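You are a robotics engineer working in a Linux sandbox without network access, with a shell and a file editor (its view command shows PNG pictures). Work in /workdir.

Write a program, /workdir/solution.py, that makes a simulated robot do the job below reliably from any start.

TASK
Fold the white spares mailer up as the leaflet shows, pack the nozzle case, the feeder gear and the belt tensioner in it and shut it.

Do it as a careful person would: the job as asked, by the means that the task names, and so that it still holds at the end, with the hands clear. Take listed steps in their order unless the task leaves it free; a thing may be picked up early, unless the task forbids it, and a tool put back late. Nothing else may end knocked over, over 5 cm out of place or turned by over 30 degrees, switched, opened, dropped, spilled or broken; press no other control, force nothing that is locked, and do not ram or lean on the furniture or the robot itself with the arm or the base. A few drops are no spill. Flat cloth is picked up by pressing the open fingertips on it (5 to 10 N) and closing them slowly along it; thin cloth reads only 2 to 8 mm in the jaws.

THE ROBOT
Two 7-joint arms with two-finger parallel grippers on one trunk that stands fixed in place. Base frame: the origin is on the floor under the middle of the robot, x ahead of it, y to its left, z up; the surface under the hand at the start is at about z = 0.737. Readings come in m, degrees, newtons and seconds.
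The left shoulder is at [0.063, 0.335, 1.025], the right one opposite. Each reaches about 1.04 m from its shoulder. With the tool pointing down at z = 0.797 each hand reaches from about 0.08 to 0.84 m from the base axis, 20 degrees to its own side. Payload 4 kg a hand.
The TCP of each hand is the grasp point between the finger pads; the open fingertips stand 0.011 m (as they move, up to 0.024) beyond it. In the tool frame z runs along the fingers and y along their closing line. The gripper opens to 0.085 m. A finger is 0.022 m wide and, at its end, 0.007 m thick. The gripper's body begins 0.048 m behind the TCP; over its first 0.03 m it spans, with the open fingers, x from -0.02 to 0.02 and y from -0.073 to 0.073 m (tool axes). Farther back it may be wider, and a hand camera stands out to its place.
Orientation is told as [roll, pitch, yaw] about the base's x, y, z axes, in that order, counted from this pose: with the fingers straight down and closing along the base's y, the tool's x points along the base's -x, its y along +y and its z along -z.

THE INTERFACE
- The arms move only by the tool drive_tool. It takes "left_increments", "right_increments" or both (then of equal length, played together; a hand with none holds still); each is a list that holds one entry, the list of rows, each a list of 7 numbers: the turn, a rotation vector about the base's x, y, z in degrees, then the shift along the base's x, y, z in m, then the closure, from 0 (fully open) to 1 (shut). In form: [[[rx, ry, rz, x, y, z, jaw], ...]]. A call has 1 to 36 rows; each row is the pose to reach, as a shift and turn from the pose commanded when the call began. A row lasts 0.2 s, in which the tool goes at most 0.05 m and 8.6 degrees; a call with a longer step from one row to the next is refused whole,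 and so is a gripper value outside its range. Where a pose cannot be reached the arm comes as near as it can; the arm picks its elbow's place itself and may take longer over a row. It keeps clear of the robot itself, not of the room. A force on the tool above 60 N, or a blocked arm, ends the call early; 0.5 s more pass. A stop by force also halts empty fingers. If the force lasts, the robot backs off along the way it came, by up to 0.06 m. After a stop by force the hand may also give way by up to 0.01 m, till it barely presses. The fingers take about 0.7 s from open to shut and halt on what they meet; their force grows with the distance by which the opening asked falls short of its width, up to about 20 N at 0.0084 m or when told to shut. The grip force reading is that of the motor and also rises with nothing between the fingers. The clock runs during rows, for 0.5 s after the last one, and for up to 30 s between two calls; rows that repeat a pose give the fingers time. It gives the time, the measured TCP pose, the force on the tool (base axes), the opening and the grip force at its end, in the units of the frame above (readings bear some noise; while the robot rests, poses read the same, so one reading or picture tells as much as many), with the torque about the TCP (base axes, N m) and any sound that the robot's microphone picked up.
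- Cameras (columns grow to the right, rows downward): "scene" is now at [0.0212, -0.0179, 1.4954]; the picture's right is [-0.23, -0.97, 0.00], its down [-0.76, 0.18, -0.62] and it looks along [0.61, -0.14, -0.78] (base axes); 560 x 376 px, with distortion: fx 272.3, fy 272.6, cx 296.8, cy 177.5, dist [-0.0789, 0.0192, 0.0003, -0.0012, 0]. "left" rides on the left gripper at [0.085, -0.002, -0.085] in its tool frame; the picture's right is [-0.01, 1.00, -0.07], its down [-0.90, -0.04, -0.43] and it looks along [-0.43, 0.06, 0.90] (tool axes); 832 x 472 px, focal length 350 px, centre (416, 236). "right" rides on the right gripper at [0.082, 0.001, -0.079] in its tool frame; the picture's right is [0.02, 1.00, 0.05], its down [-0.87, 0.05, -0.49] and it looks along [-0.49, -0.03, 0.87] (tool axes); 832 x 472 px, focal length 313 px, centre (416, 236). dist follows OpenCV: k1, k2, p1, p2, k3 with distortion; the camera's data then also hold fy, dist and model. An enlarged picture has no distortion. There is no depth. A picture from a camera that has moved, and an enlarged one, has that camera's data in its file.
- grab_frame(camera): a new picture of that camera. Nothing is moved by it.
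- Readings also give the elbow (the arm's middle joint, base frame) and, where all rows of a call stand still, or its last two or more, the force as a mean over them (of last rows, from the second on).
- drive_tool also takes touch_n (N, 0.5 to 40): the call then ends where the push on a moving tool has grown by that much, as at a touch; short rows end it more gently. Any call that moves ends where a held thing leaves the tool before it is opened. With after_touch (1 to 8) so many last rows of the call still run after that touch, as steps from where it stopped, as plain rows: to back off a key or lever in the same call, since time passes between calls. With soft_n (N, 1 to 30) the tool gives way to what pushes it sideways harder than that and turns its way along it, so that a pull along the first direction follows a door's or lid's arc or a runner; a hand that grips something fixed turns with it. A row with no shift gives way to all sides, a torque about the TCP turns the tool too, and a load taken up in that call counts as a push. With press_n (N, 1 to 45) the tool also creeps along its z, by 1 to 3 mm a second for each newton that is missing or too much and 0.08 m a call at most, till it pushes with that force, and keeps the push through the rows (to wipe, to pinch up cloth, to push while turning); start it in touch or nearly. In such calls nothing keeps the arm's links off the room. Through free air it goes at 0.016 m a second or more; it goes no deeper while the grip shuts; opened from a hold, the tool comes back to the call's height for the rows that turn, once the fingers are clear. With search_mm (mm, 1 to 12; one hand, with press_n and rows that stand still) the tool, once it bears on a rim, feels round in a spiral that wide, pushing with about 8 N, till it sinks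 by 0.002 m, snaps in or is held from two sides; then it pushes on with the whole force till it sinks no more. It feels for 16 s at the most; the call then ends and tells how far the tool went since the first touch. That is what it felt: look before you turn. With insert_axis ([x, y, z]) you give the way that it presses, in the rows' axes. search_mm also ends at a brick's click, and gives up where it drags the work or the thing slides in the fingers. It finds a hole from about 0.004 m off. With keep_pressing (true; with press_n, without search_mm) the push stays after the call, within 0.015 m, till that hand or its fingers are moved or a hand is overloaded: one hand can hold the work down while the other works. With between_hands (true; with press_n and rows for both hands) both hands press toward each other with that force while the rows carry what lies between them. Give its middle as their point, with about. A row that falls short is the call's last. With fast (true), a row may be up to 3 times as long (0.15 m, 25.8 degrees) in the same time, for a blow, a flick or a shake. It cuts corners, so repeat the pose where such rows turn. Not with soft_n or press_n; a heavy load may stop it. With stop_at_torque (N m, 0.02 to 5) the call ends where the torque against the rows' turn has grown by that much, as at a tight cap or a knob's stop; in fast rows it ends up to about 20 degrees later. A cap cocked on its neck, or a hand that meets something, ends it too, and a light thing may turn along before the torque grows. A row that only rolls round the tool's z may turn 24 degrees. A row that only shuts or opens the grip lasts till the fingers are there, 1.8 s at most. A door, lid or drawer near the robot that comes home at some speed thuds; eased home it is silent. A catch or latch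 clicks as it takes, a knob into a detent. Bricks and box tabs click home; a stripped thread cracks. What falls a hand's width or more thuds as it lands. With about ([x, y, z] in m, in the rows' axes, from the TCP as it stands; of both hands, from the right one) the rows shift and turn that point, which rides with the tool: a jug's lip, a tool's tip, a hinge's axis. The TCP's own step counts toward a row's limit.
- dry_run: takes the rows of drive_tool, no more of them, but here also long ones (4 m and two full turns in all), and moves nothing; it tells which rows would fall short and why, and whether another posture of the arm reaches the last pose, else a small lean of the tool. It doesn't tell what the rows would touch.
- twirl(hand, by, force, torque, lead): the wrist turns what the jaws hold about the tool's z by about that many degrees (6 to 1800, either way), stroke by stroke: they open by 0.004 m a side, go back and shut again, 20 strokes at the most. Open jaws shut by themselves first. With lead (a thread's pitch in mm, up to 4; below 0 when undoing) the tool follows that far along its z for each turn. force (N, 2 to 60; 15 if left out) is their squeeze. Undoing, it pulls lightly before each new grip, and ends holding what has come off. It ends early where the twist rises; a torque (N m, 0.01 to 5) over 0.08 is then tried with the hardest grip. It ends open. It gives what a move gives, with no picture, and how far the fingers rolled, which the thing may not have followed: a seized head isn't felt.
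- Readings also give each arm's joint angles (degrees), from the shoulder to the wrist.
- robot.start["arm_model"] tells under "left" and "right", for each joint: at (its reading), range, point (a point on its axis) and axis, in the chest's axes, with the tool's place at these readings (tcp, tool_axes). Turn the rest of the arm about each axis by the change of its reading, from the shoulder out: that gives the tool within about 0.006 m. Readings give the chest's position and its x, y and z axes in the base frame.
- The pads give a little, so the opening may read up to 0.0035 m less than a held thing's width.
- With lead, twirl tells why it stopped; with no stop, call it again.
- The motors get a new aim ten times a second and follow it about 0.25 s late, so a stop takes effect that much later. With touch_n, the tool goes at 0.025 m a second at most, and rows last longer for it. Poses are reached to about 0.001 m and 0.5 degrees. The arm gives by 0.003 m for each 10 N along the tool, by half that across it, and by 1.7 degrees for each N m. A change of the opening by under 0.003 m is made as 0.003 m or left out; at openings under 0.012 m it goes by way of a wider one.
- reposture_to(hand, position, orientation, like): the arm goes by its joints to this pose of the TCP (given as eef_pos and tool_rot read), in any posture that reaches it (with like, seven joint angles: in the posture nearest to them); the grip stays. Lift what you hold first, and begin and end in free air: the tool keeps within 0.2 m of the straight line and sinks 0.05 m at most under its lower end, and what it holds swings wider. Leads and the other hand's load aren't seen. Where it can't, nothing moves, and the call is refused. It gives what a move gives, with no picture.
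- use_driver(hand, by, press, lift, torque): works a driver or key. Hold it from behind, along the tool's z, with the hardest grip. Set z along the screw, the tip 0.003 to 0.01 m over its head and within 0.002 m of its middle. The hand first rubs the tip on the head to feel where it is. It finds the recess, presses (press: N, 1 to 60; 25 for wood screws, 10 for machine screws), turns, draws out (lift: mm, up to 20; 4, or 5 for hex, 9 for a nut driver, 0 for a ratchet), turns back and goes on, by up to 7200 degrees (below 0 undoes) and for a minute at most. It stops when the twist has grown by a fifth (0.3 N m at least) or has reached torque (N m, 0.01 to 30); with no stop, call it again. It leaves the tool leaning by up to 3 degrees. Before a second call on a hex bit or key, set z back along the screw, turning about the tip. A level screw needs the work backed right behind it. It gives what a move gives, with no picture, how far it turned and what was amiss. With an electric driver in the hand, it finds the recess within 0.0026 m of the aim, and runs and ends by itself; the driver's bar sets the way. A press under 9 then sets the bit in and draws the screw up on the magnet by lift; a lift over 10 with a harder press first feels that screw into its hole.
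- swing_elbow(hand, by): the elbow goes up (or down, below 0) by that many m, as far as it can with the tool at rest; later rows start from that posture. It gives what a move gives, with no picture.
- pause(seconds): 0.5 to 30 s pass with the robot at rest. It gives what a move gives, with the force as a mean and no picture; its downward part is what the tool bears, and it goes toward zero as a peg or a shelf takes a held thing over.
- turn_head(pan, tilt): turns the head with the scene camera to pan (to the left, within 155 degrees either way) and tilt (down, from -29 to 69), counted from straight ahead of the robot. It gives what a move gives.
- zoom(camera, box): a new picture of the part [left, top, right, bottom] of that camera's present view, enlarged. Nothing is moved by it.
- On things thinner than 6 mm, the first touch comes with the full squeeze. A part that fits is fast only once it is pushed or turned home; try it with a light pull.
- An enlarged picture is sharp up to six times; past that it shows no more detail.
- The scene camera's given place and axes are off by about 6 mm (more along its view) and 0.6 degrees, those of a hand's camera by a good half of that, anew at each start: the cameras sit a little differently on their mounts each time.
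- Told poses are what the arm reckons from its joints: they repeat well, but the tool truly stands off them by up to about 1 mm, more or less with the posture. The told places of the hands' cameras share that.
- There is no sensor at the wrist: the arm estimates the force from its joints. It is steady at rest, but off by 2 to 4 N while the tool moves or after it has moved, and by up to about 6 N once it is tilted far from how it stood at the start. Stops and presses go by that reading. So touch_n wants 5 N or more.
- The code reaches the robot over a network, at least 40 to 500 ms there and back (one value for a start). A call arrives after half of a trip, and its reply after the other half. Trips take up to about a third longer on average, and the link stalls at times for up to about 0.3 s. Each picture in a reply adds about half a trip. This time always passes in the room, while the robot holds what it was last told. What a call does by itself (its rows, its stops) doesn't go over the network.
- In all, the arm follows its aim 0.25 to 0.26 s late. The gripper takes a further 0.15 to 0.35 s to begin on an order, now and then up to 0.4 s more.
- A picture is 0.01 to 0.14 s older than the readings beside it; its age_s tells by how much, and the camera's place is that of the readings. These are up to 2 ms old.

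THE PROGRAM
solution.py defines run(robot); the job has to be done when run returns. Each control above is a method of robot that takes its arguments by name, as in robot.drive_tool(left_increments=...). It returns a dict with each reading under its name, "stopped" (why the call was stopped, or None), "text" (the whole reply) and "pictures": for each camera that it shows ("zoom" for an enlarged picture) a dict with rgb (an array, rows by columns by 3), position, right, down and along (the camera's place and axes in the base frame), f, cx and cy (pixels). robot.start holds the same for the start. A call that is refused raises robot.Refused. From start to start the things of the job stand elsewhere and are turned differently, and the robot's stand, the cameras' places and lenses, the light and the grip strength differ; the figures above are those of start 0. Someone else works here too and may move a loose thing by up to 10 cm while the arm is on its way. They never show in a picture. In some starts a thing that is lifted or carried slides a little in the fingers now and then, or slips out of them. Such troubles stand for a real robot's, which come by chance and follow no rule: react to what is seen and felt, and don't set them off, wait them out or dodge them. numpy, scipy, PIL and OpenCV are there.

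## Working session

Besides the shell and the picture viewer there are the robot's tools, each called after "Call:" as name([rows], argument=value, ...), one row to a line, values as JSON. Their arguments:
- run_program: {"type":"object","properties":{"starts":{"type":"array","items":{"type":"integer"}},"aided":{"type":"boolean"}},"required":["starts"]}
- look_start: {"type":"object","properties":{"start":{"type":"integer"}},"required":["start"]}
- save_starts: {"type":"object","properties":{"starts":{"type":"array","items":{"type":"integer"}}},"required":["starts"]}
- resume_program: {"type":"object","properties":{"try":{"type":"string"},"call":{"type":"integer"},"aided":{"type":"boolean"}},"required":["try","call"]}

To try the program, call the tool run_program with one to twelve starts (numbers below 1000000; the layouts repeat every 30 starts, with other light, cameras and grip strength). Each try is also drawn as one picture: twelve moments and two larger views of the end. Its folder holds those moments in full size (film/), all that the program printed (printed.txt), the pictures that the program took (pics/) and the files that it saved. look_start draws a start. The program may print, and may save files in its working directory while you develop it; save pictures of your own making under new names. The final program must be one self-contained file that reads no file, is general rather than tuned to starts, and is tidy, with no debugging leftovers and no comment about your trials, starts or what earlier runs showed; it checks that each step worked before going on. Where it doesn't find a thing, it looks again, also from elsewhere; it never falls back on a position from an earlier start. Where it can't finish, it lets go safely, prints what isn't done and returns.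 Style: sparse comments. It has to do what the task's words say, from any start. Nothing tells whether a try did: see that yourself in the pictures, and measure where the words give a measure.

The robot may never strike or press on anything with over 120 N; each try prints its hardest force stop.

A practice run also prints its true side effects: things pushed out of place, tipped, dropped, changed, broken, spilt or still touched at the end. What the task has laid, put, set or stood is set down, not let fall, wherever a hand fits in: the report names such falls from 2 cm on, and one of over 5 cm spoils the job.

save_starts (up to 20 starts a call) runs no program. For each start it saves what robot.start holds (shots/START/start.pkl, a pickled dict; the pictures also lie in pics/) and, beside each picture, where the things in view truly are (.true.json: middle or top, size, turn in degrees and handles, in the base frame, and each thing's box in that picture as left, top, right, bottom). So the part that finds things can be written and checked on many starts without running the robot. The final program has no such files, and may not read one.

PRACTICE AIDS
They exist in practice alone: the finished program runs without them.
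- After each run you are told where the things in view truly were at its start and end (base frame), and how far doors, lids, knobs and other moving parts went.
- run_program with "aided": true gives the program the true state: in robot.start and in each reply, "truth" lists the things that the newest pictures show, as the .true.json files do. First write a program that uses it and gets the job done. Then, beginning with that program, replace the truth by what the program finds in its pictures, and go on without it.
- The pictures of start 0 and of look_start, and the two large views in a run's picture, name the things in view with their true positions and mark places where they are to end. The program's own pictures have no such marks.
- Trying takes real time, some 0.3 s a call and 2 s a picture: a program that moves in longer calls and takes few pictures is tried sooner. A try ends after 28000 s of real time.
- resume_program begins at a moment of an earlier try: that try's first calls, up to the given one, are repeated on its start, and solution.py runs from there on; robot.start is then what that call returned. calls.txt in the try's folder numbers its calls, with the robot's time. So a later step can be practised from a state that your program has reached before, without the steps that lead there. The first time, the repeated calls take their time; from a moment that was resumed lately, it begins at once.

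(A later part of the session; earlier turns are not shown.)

```bash
cd /workdir && cat dev/steps.py
```

```text
def setup(b,x):
    b.post(R,[200,60,150,0,0,90]); b.post(L,[200,60,150,0,0,90])
    b.move({h:[[146,66,40,0,-5,90,0],dict(z=8)] for h in(R,L)})
    b.move({R:[dict(z=0)],L:[dict(z=0)]},speed=3)
    shift(b,(R,L),x-.003,0,-90); b.say('moved',R); print(b.O)
    b.move({R:[dict(z=60),[150,-130,60,0,-30,90]],L:[dict(z=60),[35,15,40,0,8,90,85]]})
def front(b):
    b.eye(L); b.locate()
    b.go(L,dict(z=10),dict(z=-9),speed=10)
    def P(a,r=57):
        c,s=cs(a); return [55,-51.5-r*c-5*s,1.5+r*s-4*c,0,-np.interp(a,[90,180],[48,25]),90,0]
    b.go(R,[55,-140,30,0,-48,90],dict(z=-22),dict(y=-108))
    b.go(R,*[P(a) for a in np.linspace(0,150,20)]); b.wait(6); b.say('fw',R)
    b.go(R,*[P(a) for a in np.linspace(150,60,8)],[230,-60,60,30,-20,150]); b.say('back',R)
def TK(a,r=192):
    c,s=cs(a); k=lambda *v:np.interp(a,[10,30,60,95,118],v)
    return [k(56,56,55,54,52),51.5+r*c+k(20,20,22,19,17)*s,1.5+r*s-k(22,24,22,16,12)*c,k(67,69,72,68,55),k(-22,-18,-5,10,16),k(160,160,165,180,180),0]
def LOW(a,r=80):
    c,s=cs(a); k=lambda *v:np.interp(a,[118,147],v)
    return touch([k(30,20),51.5+r*c,1.5+r*s],[0,s,-c],(k(40,35),k(17,0),180))
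def back(b):
    b.go(L,z=110); grip_front(b,L,35); v=b.at(L); park(b,R,165)
    b.go(R,[220,160,120,60,-20,160],[170,215,32,67,-22,160])
    b.go(L,dict(z=104,lx=20),speed=15); b.say('lift',L)
    b.go(R,TK(14)); b.say('in',R); b.go(L,dict(z=36,lx=9),speed=15); b.say('down',L); b.go(L,w=50); b.go(L,z=110); b.say('free',L)
    b.go(L,[15,-30,110,0,-17,270,85],[15,4,30]); b.go(L,z=-8,speed=8); b.say('hold',L); b.locate(); b.eye(L)
    a0=14
    for a in(30,50,75,95):
        b.go(R,TK((a+a0)/2),TK(a),speed=20); b.say('bw%d'%a,R); a0=a
    b.wait(2); b.go(R,TK(75),TK(55),TK(38),dict(x=130,y=200)); b.say('off',R); b.locate()
    b.go(L,dict(z=110,y=-30),[175,-10,110,20,0,90,70],[175,0,80,22,0,0,70],[160,0,20]); b.go(L,z=-7,speed=8); b.say('hold2',L); b.locate()
    b.go(R,TK(40),*[TK(a) for a in np.linspace(50,118,7)],speed=25); b.say('118',R)
    b.go(R,LOW(119,180),LOW(120),speed=20); b.say('low',R)
    for a in(130,140,150): b.go(R,LOW(a),speed=6); b.eye(L); b.say('bw%d'%a,R)
    b.wait(5); b.snap()
    b.go(R,LOW(135),LOW(120),LOW(119,180),speed=20); b.say('',R)
    b.go(R,*[TK(a) for a in np.linspace(118,65,6)],dict(x=190)); b.go(L,z=30); b.say('',R)
    b.go(L,[175,-10,110,10,0,0,50]); b.wait(5); b.say('',R)
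FING=np.array([(x,y*s,z) for x in(-11,11) for s in(-1,1) for y,z in((5,0),(12.5,-7),(12.5,-22))],float)
def touch(p,n,o): n=np.array(n,float); return [*(np.array(p)+n*(1.5+(-(FING@att(*o).T)@n).max())),*o,0]
def grip_front(b,h,x=52):
    b.go(h,[x+10,-57,110,8,0,0,50]); b.eye(h); b.locate()
    b.go(h,dict(x=x,y=-55,z=35)); b.go(h,dict(w=0,y=-51.5)); b.locate(); b.go(h,z=34); b.say('pinch',h)
def front_ear(b,h):
    def P(e):
        c,s=cs(e); return touch([90+33*c,-51.5+33*s,28],[s,-c,0],(np.interp(e,[90,155],[25,10]),-6,270))
    b.go(h,[150,-85,110,25,-6,270,0],P(-15)); b.go(h,*[P(e) for e in np.linspace(0,158,14)]); b.wait(5); b.say('fe',h)
    b.go(h,P(130),P(100),P(70),dict(x=150,z=60)); b.say(' ',h)
def back_ear(b,h):
    def P(e):
        c,s=cs(e); k=lambda *v:np.interp(e,[0,45,90,120,155],v)
        return touch([90+33*c,k(52,52,54,56,57)+-33*s,k(22,22,24,24,22)],[s,c,0],(k(48,52,45,30,10),k(0,-10,-15,-17,-20),270))
    b.go(h,[175,0,40,48,0,270,0],[175,78,25],P(-15))
    for a,c in((0,45),(60,90),(105,120),(135,160)): b.go(h,*[P(e) for e in np.linspace(a,c,4)])
    b.wait(5); b.go(h,P(140),P(120),P(100),P(80),P(65),dict(x=170,z=60)); b.say(' ',h)
def side(b,h):
    o=-h; v=b.at(o)
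    def F(x,z,l,w=0): c,s=cs(l); return [x+w/2*c,-8,z-w/2*s,l,-3,270,w]
    b.go(h,F(265,60,45),F(265,8,45)); b.go(o,dict(z=v[2]+14,lx=v[3]+9,x=v[0]+5),speed=6,turn=3); b.say('roll',h)
    b.go(h,F(222,8,45)); b.go(o,v,speed=6,turn=3); b.say('on',h); b.locate()
    def A(a): c,s=cs(a); r=np.interp(a,[10,60],[129,120]); return F(93+r*c+10*s,max(8,1.5+r*s-12*c),np.interp(a,[30,90],[45,30]))
    for a in(30,60,90): b.go(h,A(a-20),A(a-10),A(a),speed=12)
    def C(f,l,w=0,d=46,k=2):
        c,s=cs(f); c2,s2=cs(f/2); return F(93-7*s2-d*s+k*c,70.5+7*c2+d*c+k*s,l,w)
    b.go(h,C(15,25,k=9)); b.go(h,C(15,25,75,k=9),speed=6); b.say('open',h)
    for f,k in((50,6),(75,5),(100,3)): b.go(h,C(f-12,22,75,k=k),C(f,20,75,k=k),speed=8)
    b.go(h,*[C(f,l,w) for f,l,w in((105,14,56),(120,9,50),(135,5,42),(150,2,34),(165,0,23))],speed=3); b.say('roll',h)
    b.go(h,[86.5,8,20,0,-22,270,18],speed=3,turn=4); b.say('lean',h)
    for z in(16,13,11): b.go(h,z=z); b.say('z%d'%z,h)
    b.go(h,x=89,w=12); b.say('w12',h); b.go(h,x=89.5,w=0); b.say('squeeze',h)
    for z in(9,7,5): b.go(h,z=z); b.say('z%d'%z,h)
    b.go(h,w=30); b.say('open',h); b.go(h,z=3); b.say('z3',h); b.go(h,z=100,y=-20); b.say('up',h)
def let_go(b,h,cam=270): b.go(h,w=50); b.go(h,z=110); park(b,h,cam)
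def tray(b):
    park(b,R,270); grip_front(b,L); back_ear(b,R); front_ear(b,R); park(b,R,0); let_go(b,L)
    grip_front(b,R); back_ear(b,L); front_ear(b,L); side(b,L); park(b,L,0); let_go(b,R)
    grip_front(b,L); side(b,R); let_go(b,L,90); park(b,R,90); b.snap(.2); b.say('tray',R)
def nudge(b,h):
    def P(a): c,s=cs(a); return touch([60,51.5+195*c,1.5+195*s],[0,s,-c],(60,16,270))
    b.go(h,[190,0,120,40,0,270,0],[190,135,180,60,16],P(66)); b.go(h,P(80),P(92),P(100),speed=15); b.eye(h); b.say('nudge',h); b.wait(1); b.go(h,P(85),P(74),speed=15); b.go(h,dict(x=190),[200,0,120,40,0,270,0]); b.say('',h)
def nudge(b,h):
    b.go(h,[190,0,120,40,0,250,0],[190,*TK(62)[1:]],TK(62)); b.go(h,TK(80),TK(92),TK(106),speed=15); b.eye(h); b.say('nudge',h); b.wait(1); b.go(h,TK(90),TK(76),speed=15); b.go(h,dict(x=190),[200,0,120,40,0,250,0]); b.say('',h)
def pick(b,name):
    t=b.T[name]; h=R if t['centre'][1]<0 else L; p=b.L(t['centre']); best=None
    for k in(0,180):
        cam=(t['yaw']-b.T['']['yaw']+k) if name!='feeder gear' else 90+k
        for lean in(10,20,30,-10,-20,-30):
            c,s=cs(cam); v=mirror([p[0],p[1],3+11*abs(np.sin(np.radians(lean))),lean*c,lean*s,cam,t['size'][1]*1000],h); v[5]=(v[5]+56)%360-56
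            q,e=b.arm[h].ik(*b.world(h,v)); cost=abs(lean-10)+(e>1e-3)*1e3+(abs(q[6])>165)*500+(q[3]<25)*500
            if best is None or cost<best[0]: best=(cost,v,lean)
    cost,v,lean=best; print(name,cost,np.round(v)); w=v[6]
    b.go(h,[*v[:2],150,*v[3:6],w+25],dict(z=30)); b.go(h,z=v[2],speed=10); b.go(h,w=w-10); b.wait(.5); b.go(h,z=150); b.say('got',h)
    return h,lean,w,v[2]
def pack(b):
    for name,x,x2 in(('nozzle case',-15,-25),('belt tensioner',20,36),('feeder gear',5,None)):
        h,lean,w,z=pick(b,name)
        b.go(h,[250,-20,150,0,-lean,270],[x*h,8,110],dict(z=z+25)); b.go(h,z=z+3.5,speed=6); b.go(h,w=w+7); b.go(h,z=45); b.say('put',h)
        if x2:
            b.go(h,[h*(x-np.sign(x)*(w/2+16)),8,45,0,-10,270,0],dict(z=10)); b.go(h,x=h*(x2-np.sign(x)*5),speed=10); b.go(h,x=0,z=50)
        b.go(h,z=110,y=0); b.eye(h); print(np.round(b.L(b.T[name]['centre'])),b.T[name]['yaw']); park(b,h,135)
def tuck(b,h):
    def P(e,w=0): c,s=cs(e-4); return [52,63-40*s,168.6+40*c,90,0,e-4,w]
    b.go(h,[160,68,208,90,0,-4,60],dict(x=52)); b.go(h,P(0)); b.wait(.5); b.say('pinch',h)
    b.go(h,*[P(e) for e in np.linspace(8,112,14)]); b.say('tuck',h); b.snap(.2,110); b.go(h,P(95),P(80),P(62)); b.go(h,w=40); b.go(h,x=160); b.say('',h)
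def wing(b,h,w=15):
    def P(e,w=70): c,s=cs(e); return [82.3+42*c+4*s,50-42*s+8*c+w/2,118,70,0,180,w]
    b.go(h,[200,60,160,70,0,180,70],[170,130,118],dict(x=124)); b.go(h,*[P(e) for e in(0,15,30,45)],speed=12); b.say('w45',h); b.go(h,*[P(e) for e in(60,75,90)],speed=12); b.say('w90',h)
    b.go(h,dict(x=72,y=35,w=52),dict(x=50,y=36,w=44),speed=4); b.say('in',h); b.go(h,dict(y=57.5-w/2,w=w),speed=2); b.wait(5); b.say('hem',h); b.snap(.2,110)
    b.go(h,dict(y=36,w=44),speed=4); b.go(h,dict(x=75,w=52),dict(x=150),speed=10); b.say('out',h)
def tent(l,e,lean,v=50):
    c,s=cs(l); C=np.array([51.5-98.5*s,70.5+98.5*c]); c2,s2=cs(l+e); F=C+v*np.array([-s2,c2])+1.5*np.array([c2,s2])
    c3,s3=cs(lean); d=np.array([c3,-s3]); n=np.array([c,s]); w=((C-F)@n+1.5)/(d@n); return F+d*w/2,w
def close(b,h):
    def P(l,e,v=50,more=0):
        lean=np.interp(l,[25,55,66],[0,-14,-28]); m,w=tent(l,e,lean,v); return [0,m[0]+more/2,m[1],0,lean,0,w+more]
    b.go(h,[150,-60,240,10,-10,0,70],[0,45,245,10,-5]); b.go(h,P(-3,30,more=35)); b.go(h,P(0,50,more=30),P(2,70,more=20),P(3,90,more=10),P(4,110),speed=6); b.say('tent',h); b.snap(.2,110)
    for l,e,v in((12,110,50),(20,110,50),(30,111,50),(40,113,50),(48,114,50),(54,114,48),(60,112,42),(66,110,34)): b.go(h,P(l,e,v),speed=4); b.say('l%d'%l,h); l in(30,54) and b.snap(.2,110)
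    b.go(h,dict(z=b.at(h)[2]+60,w=85),speed=10); b.say('free',h); b.snap(.2,110)
def on_lid(l,u,out): c,s=cs(l); return np.array([50.3-u*s+out*c,70.5+u*c+out*s])
def close(b,h):
    def P(l,e,v=43,more=0):
        c,s=cs(l+e); F=on_lid(l,98.5,0)+v*np.array([-s,c])-1.5*np.array([c,s]); B=on_lid(l,np.interp(l,[0,60],[84,53]),-1.5); d=B-F
        return [0,*(F+B)/2,0,-np.degrees(np.arctan2(d[1],d[0])),0,np.hypot(*d)]
    def T(e,w): c,s=cs(e); F=on_lid(0,98.5,0)+43*np.array([-s,c])+np.array([10*max(c,0),2*s]); return [0,F[0]+w/2,F[1],0,0,0,w]
    b.go(-h,[130,-10,110,20,0,0,56],[98,-4,85]); b.go(-h,z=66,speed=4); b.say('hold',-h)
    b.go(h,[150,-60,240,10,-10,0,70],[0,70,245,10,-5]); b.go(h,T(25,70)); b.go(h,T(45,70),T(65,70),T(85,64),P(5,106),speed=6); b.say('tent',h)
    for l,e in((12,104),(20,104),(30,107),(40,112),(48,115),(54,115),(61,114)): b.go(h,P(l,e),speed=4); b.say('l%d'%l,h); l in(54,) and b.snap(.2,110)
    def B(l,u,lean,w): c,s=cs(lean); return [0,*(on_lid(l,u,-1.5)-w/2*np.array([c,-s])),0,lean,0,w]
    b.go(h,B(62,53,-8,75),speed=3,turn=2); b.say('open',h); b.snap(.2,110)
    for l in(70,78,84,88,92): b.go(h,B(l,53,0,75),speed=3); b.say('l%d'%l,h)
    b.wait(3); b.go(-h,dict(z=100),dict(x=200)); b.go(h,z=130,speed=8); b.say('free',h); b.snap(.2,110)
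    b.go(h,[0,-33,125,0,0,0,0]); b.go(h,z=72,speed=6)
    for z in(70,67,64,61): b.go(h,z=z); b.say('z%d'%z,h)
    b.wait(10); b.go(h,z=130,speed=8); b.say('free',h); park(b,h,90); b.snap(.2,110); b.say('',h); b.wait(30); b.say('',h)
```

```bash
cd /workdir && cat dev/base0.py dev/base1.py; cat dev/mk.sh dev/last.sh dev/vis.py dev/mont.py
```

```text
import json
import numpy as np
from scipy.spatial.transform import Rotation as Rot, Slerp
np.set_printoptions(suppress=True,linewidth=200)
R0=np.diag([-1.,1.,-1.])
def rpy(r): return Rot.from_euler('xyz',r,degrees=True).as_matrix()@R0
def to_rpy(R): return Rot.from_matrix(R@R0).as_euler('xyz',degrees=True)
def unit(v): v=np.array(v,float); return v/np.linalg.norm(v)
def rot(axis,deg): return Rot.from_rotvec(unit(axis)*np.radians(deg)).as_matrix()
def frame(z,x):
    z=unit(z); x=np.array(x,float); x=unit(x-z*(x@z)); return np.column_stack([x,np.cross(z,x),z])
class Bot:
    def __init__(s,robot):
        s.r=robot; s.last=robot.start; s.T={}
        s.cmd={}; s.jaw={}
        for h in('left','right'):
            s.sync(h); s.jaw[h]=float(np.clip(1-s.last[h+'_width']/0.085,0,1))
            if s.jaw[h]>0.97: s.jaw[h]=1.
        s.note(robot.start)
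    def note(s,r):
        for t in r.get('truth') or []: s.T[t['name'].replace('white spares mailer','').strip()]=t
        s.seen=[t['name'].replace('white spares mailer','').strip() for t in r.get('truth') or []]
    def pose(s,h): return np.array(s.last[h+'_eef_pos']),rpy(s.last[h+'_tool_rot'])
    def sync(s,h): s.cmd[h]=s.pose(h)
    def angles(s):
        return ' '.join(''.join(w[0] for w in n.split())+'=%.0f'%s.T[n]['now'] for n in sorted(s.seen) if abs(s.T[n].get('now',0))>0.4)
    def path(s,step=0.04,turn=8.,**kw):
        ways={h:kw.pop(h) for h in('left','right') if h in kw}
        n=len(next(iter(ways.values())))
        cur={h:(*s.cmd[h],s.jaw[h]) for h in ways}
        rows={h:[] for h in ways}
        for i in range(n):
            tg={}
            k=1
            for h in ways:
                w=list(ways[h][i])+[None]*2
                tg[h]=tuple(cur[h][j] if w[j] is None else w[j] for j in range(3))
                k=max(k,int(np.ceil(np.linalg.norm(tg[h][0]-cur[h][0])/step)),int(np.ceil(np.degrees(Rot.from_matrix(tg[h][1]@cur[h][1].T).magnitude())/turn)))
            for h in ways:
                rv=Rot.from_matrix(tg[h][1]@cur[h][1].T).as_rotvec()
                for j in range(1,k+1):
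                    rows[h].append((cur[h][0]+(np.array(tg[h][0])-cur[h][0])*j/k,Rot.from_rotvec(rv*j/k).as_matrix()@cur[h][1],cur[h][2]+(tg[h][2]-cur[h][2])*j/k))
                cur[h]=rows[h][-1]
        N=len(next(iter(rows.values())))
        for a in range(0,N,36):
            args={}
            for h in ways:
                p0,Q0=s.cmd[h]
                args[h+'_increments']=[[[*map(float,Rot.from_matrix(Q@Q0.T).as_rotvec(degrees=True)),*map(float,p-p0),float(np.clip(j,0,1))] for p,Q,j in rows[h][a:a+36]]]
            r=s.r.drive_tool(**args,**kw); s.last={**s.last,**r}; s.note(r)
            for h in ways:
                p,Q,j=rows[h][a:a+36][-1]; s.cmd[h]=(p,Q); s.jaw[h]=j
                if r['stopped'] or 'press_n' in kw: s.sync(h)
            if r['stopped']:
                'as was asked' in r['stopped'] or print('  stopped:',r['stopped']); break
        return r
    def go(s,h,p=None,R=None,jaw=None,**kw): return s.path(**{h:[(None if p is None else np.array(p,float),R,jaw)]},**kw)
    def show(s,tag,h):
        l=s.last; print(tag,'t=%.1f'%l['time_s'],h[0],np.round(l[h+'_eef_pos'],4),'err',np.round((np.array(l[h+'_eef_pos'])-s.cmd[h][0])*1000,1),'F',l[h+'_contact_force'],s.angles())
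    def zoom_at(s,cam,P,half):
        p=s.cams[cam] if cam=='scene' else s.r.grab_frame(camera=cam)['pictures'][cam]
        d=np.array(P)-p['position']; z=d@p['along']; u=p['cx']+p['f']*(d@p['right'])/z; v=p['cy']+p['f']*(d@p['down'])/z
        H,W=p['rgb'].shape[:2]; w=half*p['f']/z; hh=w*H/W
        r=s.r.zoom(camera=cam,box=[int(max(0,u-w)),int(max(0,v-hh)),int(min(W,u+w)),int(min(H,v+hh))]); s.note(r); return r
class Arm:
    def __init__(s,start,h):
        m=start['arm_model'][h]; C=np.array(start['chest axes']).T; o=np.array(start['chest position'])
        s.at=np.array(m['at']); s.lim=np.array(m['range']); s.pt=np.array(m['point'])@C.T+o
        s.ax=np.array([unit(a) for a in m['axis']])@C.T; s.tcp=C@m['tcp']+o; s.R=C@np.array(m['tool_axes']).T; s.h=h
    def fk(s,q):
        R=np.eye(3); t=np.zeros(3); P=[];A=[]
        Q=Rot.from_rotvec(s.ax*np.radians(np.array(q)-s.at)[:,None]).as_matrix()
        for i in range(7):
            P.append(R@s.pt[i]+t); A.append(R@s.ax[i]); t=t+R@(s.pt[i]-Q[i]@s.pt[i]); R=R@Q[i]
        return R@s.tcp+t,R@s.R,np.array(P),np.array(A)
    def ik(s,p,R,q=None,it=60):
        rest=np.array([0,40,0,75,0,60,0.]); W=np.array([0,0.2,1,0.2,0.5,0.5,0.1])
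        if q is None:
            az=np.degrees(np.arctan2(*(p-0.31*R[:,2]-s.pt[0])[1::-1])); q=rest.copy(); q[0]=az*s.ax[0][2]
            _,Q,_,A=s.fk(q); q[6]=np.degrees(np.arctan2(np.cross(Q[:,0],R[:,0])@A[6],Q[:,0]@R[:,0]))
        q=np.array(q,float)
        for k in range(it):
            t,Q,P,A=s.fk(q); e=np.r_[p-t,0.3*Rot.from_matrix(R@Q.T).as_rotvec()]
            J=np.vstack([np.cross(A,t-P).T,0.3*A.T]); Ji=J.T@np.linalg.inv(J@J.T+1e-4*np.eye(6))
            d=np.degrees(Ji@e)
            if k<it-8: d+=(np.eye(7)-Ji@J)@(0.3*W*(rest-q))
            q=q+d*min(1,15/np.abs(d).max()); q[6]=(q[6]+180)%360-180; q=np.clip(q,s.lim[:,0]-[0,0,0,0,0,0,5],s.lim[:,1]+[0,0,0,0,0,0,5])
        return q,np.linalg.norm(e)
TIP=0.024
class Exp(Bot):
    def __init__(s,robot,table=None):
        super().__init__(robot); s.table=table
        if 'arm_model' in robot.start: s.arm={h:Arm(robot.start,h) for h in('left','right')}
        if '' not in s.T: s.note(robot.grab_frame(camera='scene'))
        s.locate()
    def locate(s):
        m=s.T['']; s.O=np.array([*m['centre'][:2],s.table]); s.M=rot([0,0,1],m['yaw'])
    def W(s,p): return s.O+s.M@(np.array(p,float)/1000)
    def L(s,p): return s.M.T@(np.array(p)-s.O)*1000
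    def ori(s,cam,lean=0,toward=0):
        "camera side azimuth and lean of the hand's body toward an azimuth, in the mailer's frame"
        a=np.radians(toward); c=np.radians(cam)
        return rot([-np.sin(a),np.cos(a),0],lean)@frame([0,0,-1],[np.cos(c),np.sin(c),0])
    def w(s,tip,Q,jaw=None,off=(0,0,0)):
        R=s.M@Q; return (s.W(tip)-R@(np.array([0,0,TIP])+np.array(off)/1000),R,jaw)
    def tip(s,h):
        p,R=s.pose(h); return s.L(p+R[:,2]*TIP)
    def mv(s,h,pts,Q,jaw=None,off=(0,0,0),**kw):
        if np.ndim(pts)==1: pts=[pts]
        return s.path(**{h:[s.w(p,Q,jaw,off) for p in pts]},**kw)
    def post(s,h,tip,Q):
        p,R,_=s.w(tip,Q); q,e=s.arm[h].ik(p,R)
        r=s.r.reposture_to(hand=h,position=list(map(float,p)),orientation=list(map(float,to_rpy(R))),like=list(map(float,q)))
        s.last={**s.last,**r}; s.note(r); s.cmd[h]=(p,R); print('post',h,np.round(q),round(e,4),r[h+'_joint angles'])
    def say(s,tag,h):
        l=s.last; m=s.T['']; extra=[x for x in l['text'].split('\n') if not x.startswith(('time_s','left_','right_','chest','head','left joints','right joints','stopped in'))]
        print(tag,'t=%.0f'%l['time_s'],h[0],np.round(s.tip(h),1),'F',np.round(s.M.T@l[h+'_contact_force'],1),'|','%d,%d,%d y%d t%d'%(*np.round(s.L(m['centre'])),m['yaw'],m['tilt']),s.angles(),*extra)
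    def snap(s,half=0.25,z=50):
        if not hasattr(s,'cams'): s.cams=s.r.grab_frame(camera='scene')['pictures']
        s.zoom_at('scene',s.W([0,30,z]),half)
    def hold(s,h,n=2): return s.path(**{h:[(None,None,None)]*n})
def lift(b,h,hinge,out,r,angles,cam,lean=15,tag='',over=3.4):
    "raise an edge r from the hinge point with the open jaw's pad"
    o=np.array([np.cos(np.radians(out)),np.sin(np.radians(out)),0]); up=np.array([0,0,1.]); H=np.array([*hinge,0.])
    Q=b.ori(cam,lean,out); off=(0,np.sign(Q[:,1]@o)*42.5,-13)
    b.mv(h,[H+o*(r+8)+up*60,H+o*(r+8)+up*6],Q,0,off)
    b.mv(h,[H+o*(r+8)+up*.5,H+o*(r-over)+up*.5],Q,0,off,step=0.002); b.say(tag+' edge',h)
    a0=0
    for a in angles:
        b.mv(h,[H+up*.5+(r-over)*(o*np.cos(t)+up*np.sin(t)) for t in np.radians(np.linspace(a0,a,int(np.radians(a-a0)*r/4)+2)[1:])],Q,0,off); b.say(tag+' arc %d'%a,h); a0=a
    return Q,off
def tipz(w): return 24-56.89+np.sqrt(57.15**2-(w/2-5.48)**2)
def att(lx,ly,cam):
    c=np.radians(cam); return Rot.from_rotvec(np.radians([-ly,lx,0.])).as_matrix()@frame([0,0,-1],[np.cos(c),np.sin(c),0])
def mirror(v,s):
    v=np.array(v,float)
    if s<0: v[0]*=-1; v[3]*=-1; v[5]=180-v[5]
    return v
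def cs(a): return np.cos(np.radians(a)),np.sin(np.radians(a))
NAME={1:'right',-1:'left'}; R,L=1,-1
KEYS=('x','y','z','lx','ly','cam','w')
class Rig:
    def __init__(s,robot,table=None):
        s.r=robot; s.last=dict(robot.start); s.T={}; s.table=table; s.cmd={}; s.w={}; s.seen=[]
        s.note(robot.start)
        for h in(R,L):
            s.sync(h); s.w[h]=min(85,s.last[NAME[h]+'_width']*1000)
            if s.w[h]<12: s.w[h]=0
        s.arm={h:Arm(robot.start if 'arm_model' in robot.start else MODEL,NAME[h]) for h in(R,L)}
        s.cams=robot.start.get('pictures') or {}
        if '' not in s.T or 'scene' not in s.cams: r=robot.grab_frame(camera='scene'); s.note(r); s.cams=r['pictures']
        if table is None: s.table=s.T['']['foot_top_z'][0]
        s.locate()
    def angles(s):
        old=getattr(s,'old',{}); s.old=dict(old); out=[]
        for n in sorted(s.seen):
            if 'now' in s.T[n] and abs(s.T[n]['now']-old.get(n,0))>1.4: out.append(''.join(w[0] for w in n.split())+'=%.0f'%s.T[n]['now']); s.old[n]=s.T[n]['now']
        return ' '.join(out)
    note=Bot.note; zoom_at=Bot.zoom_at; locate=Exp.locate; W=Exp.W; L=Exp.L
    def take(s,r):
        s.last.update(r); s.note(r)
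        if r.get('heard'): print('   heard',r['heard'])
        bad=[x[:150] for x in r['text'].split('\n') if 'out of reach' in x or 'passed its limit' in x or 'blocked' in x]
        if bad: print(bad,r['left_joint angles'],r['right_joint angles']); s.say('abort',R); s.say('abort',L); s.snap(); raise RuntimeError
        return r
    def sync(s,h): s.cmd[h]=(np.array(s.last[NAME[h]+'_eef_pos']),rpy(s.last[NAME[h]+'_tool_rot']))
    def world(s,h,v):
        v=mirror(v,h); Q=s.M@att(*v[3:6]); return s.W(v[:3])-Q[:,2]*tipz(v[6])/1000,Q
    def at(s,h,real=False):
        p,Q=(np.array(s.last[NAME[h]+'_eef_pos']),rpy(s.last[NAME[h]+'_tool_rot'])) if real else s.cmd[h]
        t=s.L(p+Q[:,2]*tipz(s.w[h])/1000); Q=s.M.T@Q; u=-Q[:,2]
        l=u[:2]/max(np.hypot(*u[:2]),1e-9)*np.degrees(np.arccos(np.clip(u[2],-1,1))); x=Rot.from_rotvec(np.radians([l[1],-l[0],0])).apply(Q[:,0])
        v=mirror([*t,*l,np.degrees(np.arctan2(x[1],x[0])),s.w[h]],h); v[5]=(v[5]+56)%360-56; return v
    def move(s,ways,speed=40,turn=8,**kw):
        cur={h:s.at(h) for h in ways}; rows={h:[] for h in ways}
        for i in range(len(next(iter(ways.values())))):
            k=1; tg={}
            for h in ways:
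                w=ways[h][i]; t=cur[h].copy()
                if isinstance(w,dict):
                    for n,x in w.items(): t[KEYS.index(n)]=x
                else: t[:len(w)]=w
                tg[h]=t; d=t-cur[h]
                k=max(k,np.linalg.norm(d[:3])/speed,(np.hypot(*d[3:5])+abs(d[5]))/turn)
            k=int(np.ceil(k))
            for h in ways: rows[h]+=list(np.linspace(cur[h],tg[h],k+1)[1:]); cur[h]=tg[h]
        a=0
        while a<len(rows[h]):
            args={}
            for h in ways:
                p0,Q0=s.cmd[h]; out=[]
                for v in rows[h][a:a+36]:
                    p,Q=s.world(h,v); out.append([*map(float,Rot.from_matrix(Q@Q0.T).as_rotvec(degrees=True)),*map(float,p-p0),float(np.clip(1-v[6]/85,0,1))])
                args[NAME[h]+'_increments']=[out]; s.cmd[h]=(p,Q); s.w[h]=v[6]
            r=s.take(s.r.drive_tool(**args,**kw)); n=36
            if r['stopped'] or 'press_n' in kw:
                for h in ways: s.sync(h)
            if r['stopped']:
                if 'left the tool' not in r['stopped']: break
                n=int(r['text'].split('stopped in row ')[1].split()[0])-1; print('   (left tool)')
            a+=n
        return r
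    def go(s,h,*ways,**kw):
        d={k:kw.pop(k) for k in KEYS if k in kw}
        return s.move({h:list(ways)+([d] if d or not ways else [])},**kw)
    def wait(s,t): s.take(s.r.pause(seconds=t))
    def post(s,h,v):
        p,Q=s.world(h,[*v,s.w[h]]); q,e=s.arm[h].ik(p,Q)
        s.take(s.r.reposture_to(hand=NAME[h],position=list(map(float,p)),orientation=list(map(float,to_rpy(Q))),like=list(map(float,q)))); s.cmd[h]=(p,Q)
    def say(s,tag,h):
        l=s.last; m=s.T['']; f=lambda v,n=0:','.join('%.*f'%(n,x) for x in v)
        print(tag,'t%.0f'%l['time_s'],NAME[h][0],f(s.at(h,True)[:3]),'w%.0f'%(l[NAME[h]+'_width']*1000),'F',f(s.M.T@l[NAME[h]+'_contact_force']),'|',f(s.L(m['centre'])),'y%d t%d'%(m['yaw'],m['tilt']),s.angles(),'J'+f(l[NAME[h]+'_joint angles'][2:]) if JOINTS else '')
    def snap(s,half=0.25,z=60,x=0,y=20): s.zoom_at('scene',s.W([x,y,z]),half)
    def eye(s,h): s.note(s.r.grab_frame(camera=NAME[h]))
def shift(b,hands,x,y,yaw,n=12):
    d=b.L([x,y,b.table]); a=(yaw-b.T['']['yaw']+180)%360-180; W={}
    for h in hands:
        v=mirror(b.at(h),h); W[h]=[]
        for t in np.linspace(0,1,n+1)[1:]:
            Q=rot([0,0,1],a*t); W[h].append(mirror([*(Q@v[:3]+d*t),*(Q[:2,:2]@v[3:5]),v[5]+a*t,v[6]],h))
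    b.move(W); b.locate()
JOINTS=0
def park(b,h,cam,w=0,lx=15):
    v=b.at(h); b.go(h,dict(z=max(v[2],110)),[250,-40,170,lx,0,v[5] if abs(v[5]-cam)<100 else 135,w])
    q=b.last[NAME[h]+'_joint angles']
    if abs(q[2])>50 or abs(q[4])>80 or q[5]<0: print('  repost',q); b.post(h,[250,-40,170,lx,0,cam])
    else: b.go(h,cam=cam)
#!/bin/bash
# usage: mk.sh 'body lines'
cd /workdir; { cat dev/model.py dev/base0.py dev/base1.py dev/steps.py; echo "def run(robot):"; echo "    b=Rig(robot,${Z:-0.742})"; echo "    try:"; sed 's/^/        /'; echo "    except Exception:"; echo "        import traceback; print(traceback.format_exc()[-500:])"; echo "    print('-'*1500)"; } > solution.py
#!/bin/bash
# print the newest run's log and make a montage of its pictures
d=$(ls -d /workdir/runs/* | sort -V | tail -1); echo $d; date
grep -v -E '^(\.\.\.\.|-------)' $d/printed.txt | cut -c1-${W:-260}
f=$(ls $d/pics/*${P:-zoom}.png | grep -v /000_ | tail -n ${N:-6}); [ -n "$f" ] && python3 /workdir/dev/mont.py /workdir/dev/m.png ${1:-3} ${2:-1} $f
true
import json,numpy as np,cv2
from PIL import Image
def load(f):
    f=f.replace('.png','').replace('.json','')
    p={k:(np.array(v) if isinstance(v,list) else v) for k,v in json.load(open(f+'.json')).items()}
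    p['rgb']=np.array(Image.open(f+'.png').convert('RGB')); return p
def project(p,P):
    d=np.asarray(P,float)-p['position']; z=d@p['along']; x=d@p['right']/z; y=d@p['down']/z
    if p.get('dist') is not None:
        k1,k2,p1,p2,k3=p['dist']; r=x*x+y*y; g=1+r*(k1+r*(k2+r*k3))
        x,y=x*g+2*p1*x*y+p2*(r+2*x*x),y*g+p1*(r+2*y*y)+2*p2*x*y
    return np.stack([p['cx']+p['f']*x,p['cy']+p.get('fy',p['f'])*y],-1)
def ortho(p,c,yaw,xr,yr,res,off=0.5):
    a=np.radians(yaw); X=np.array([np.cos(a),np.sin(a),0]); Y=np.array([-np.sin(a),np.cos(a),0])
    xs=np.arange(xr[0],xr[1],res); ys=np.arange(yr[1],yr[0],-res)
    P=np.array(c)+xs[None,:,None]*X+ys[:,None,None]*Y
    uv=(project(p,P)-off).astype(np.float32)
    return cv2.remap(p['rgb'],uv[...,0],uv[...,1],cv2.INTER_LINEAR)
import sys
from PIL import Image, ImageDraw
def mont(files,out,cols=2,scale=1.0):
    ims=[Image.open(f).convert('RGB') for f in files]
    if scale!=1: ims=[i.resize((int(i.width*scale),int(i.height*scale)),Image.LANCZOS) for i in ims]
    w=max(i.width for i in ims);h=max(i.height for i in ims)
    W=Image.new('RGB',(w*cols,h*((len(ims)+cols-1)//cols)))
    for k,i in enumerate(ims):
        ImageDraw.Draw(i).text((3,3),'/'.join(files[k].split('/')[-3::2]),fill=(255,255,0))
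        W.paste(i,((k%cols)*w,(k//cols)*h))
    W.save(out)
if __name__=='__main__':
    mont(sys.argv[4:],sys.argv[1],int(sys.argv[2]),float(sys.argv[3]))
```

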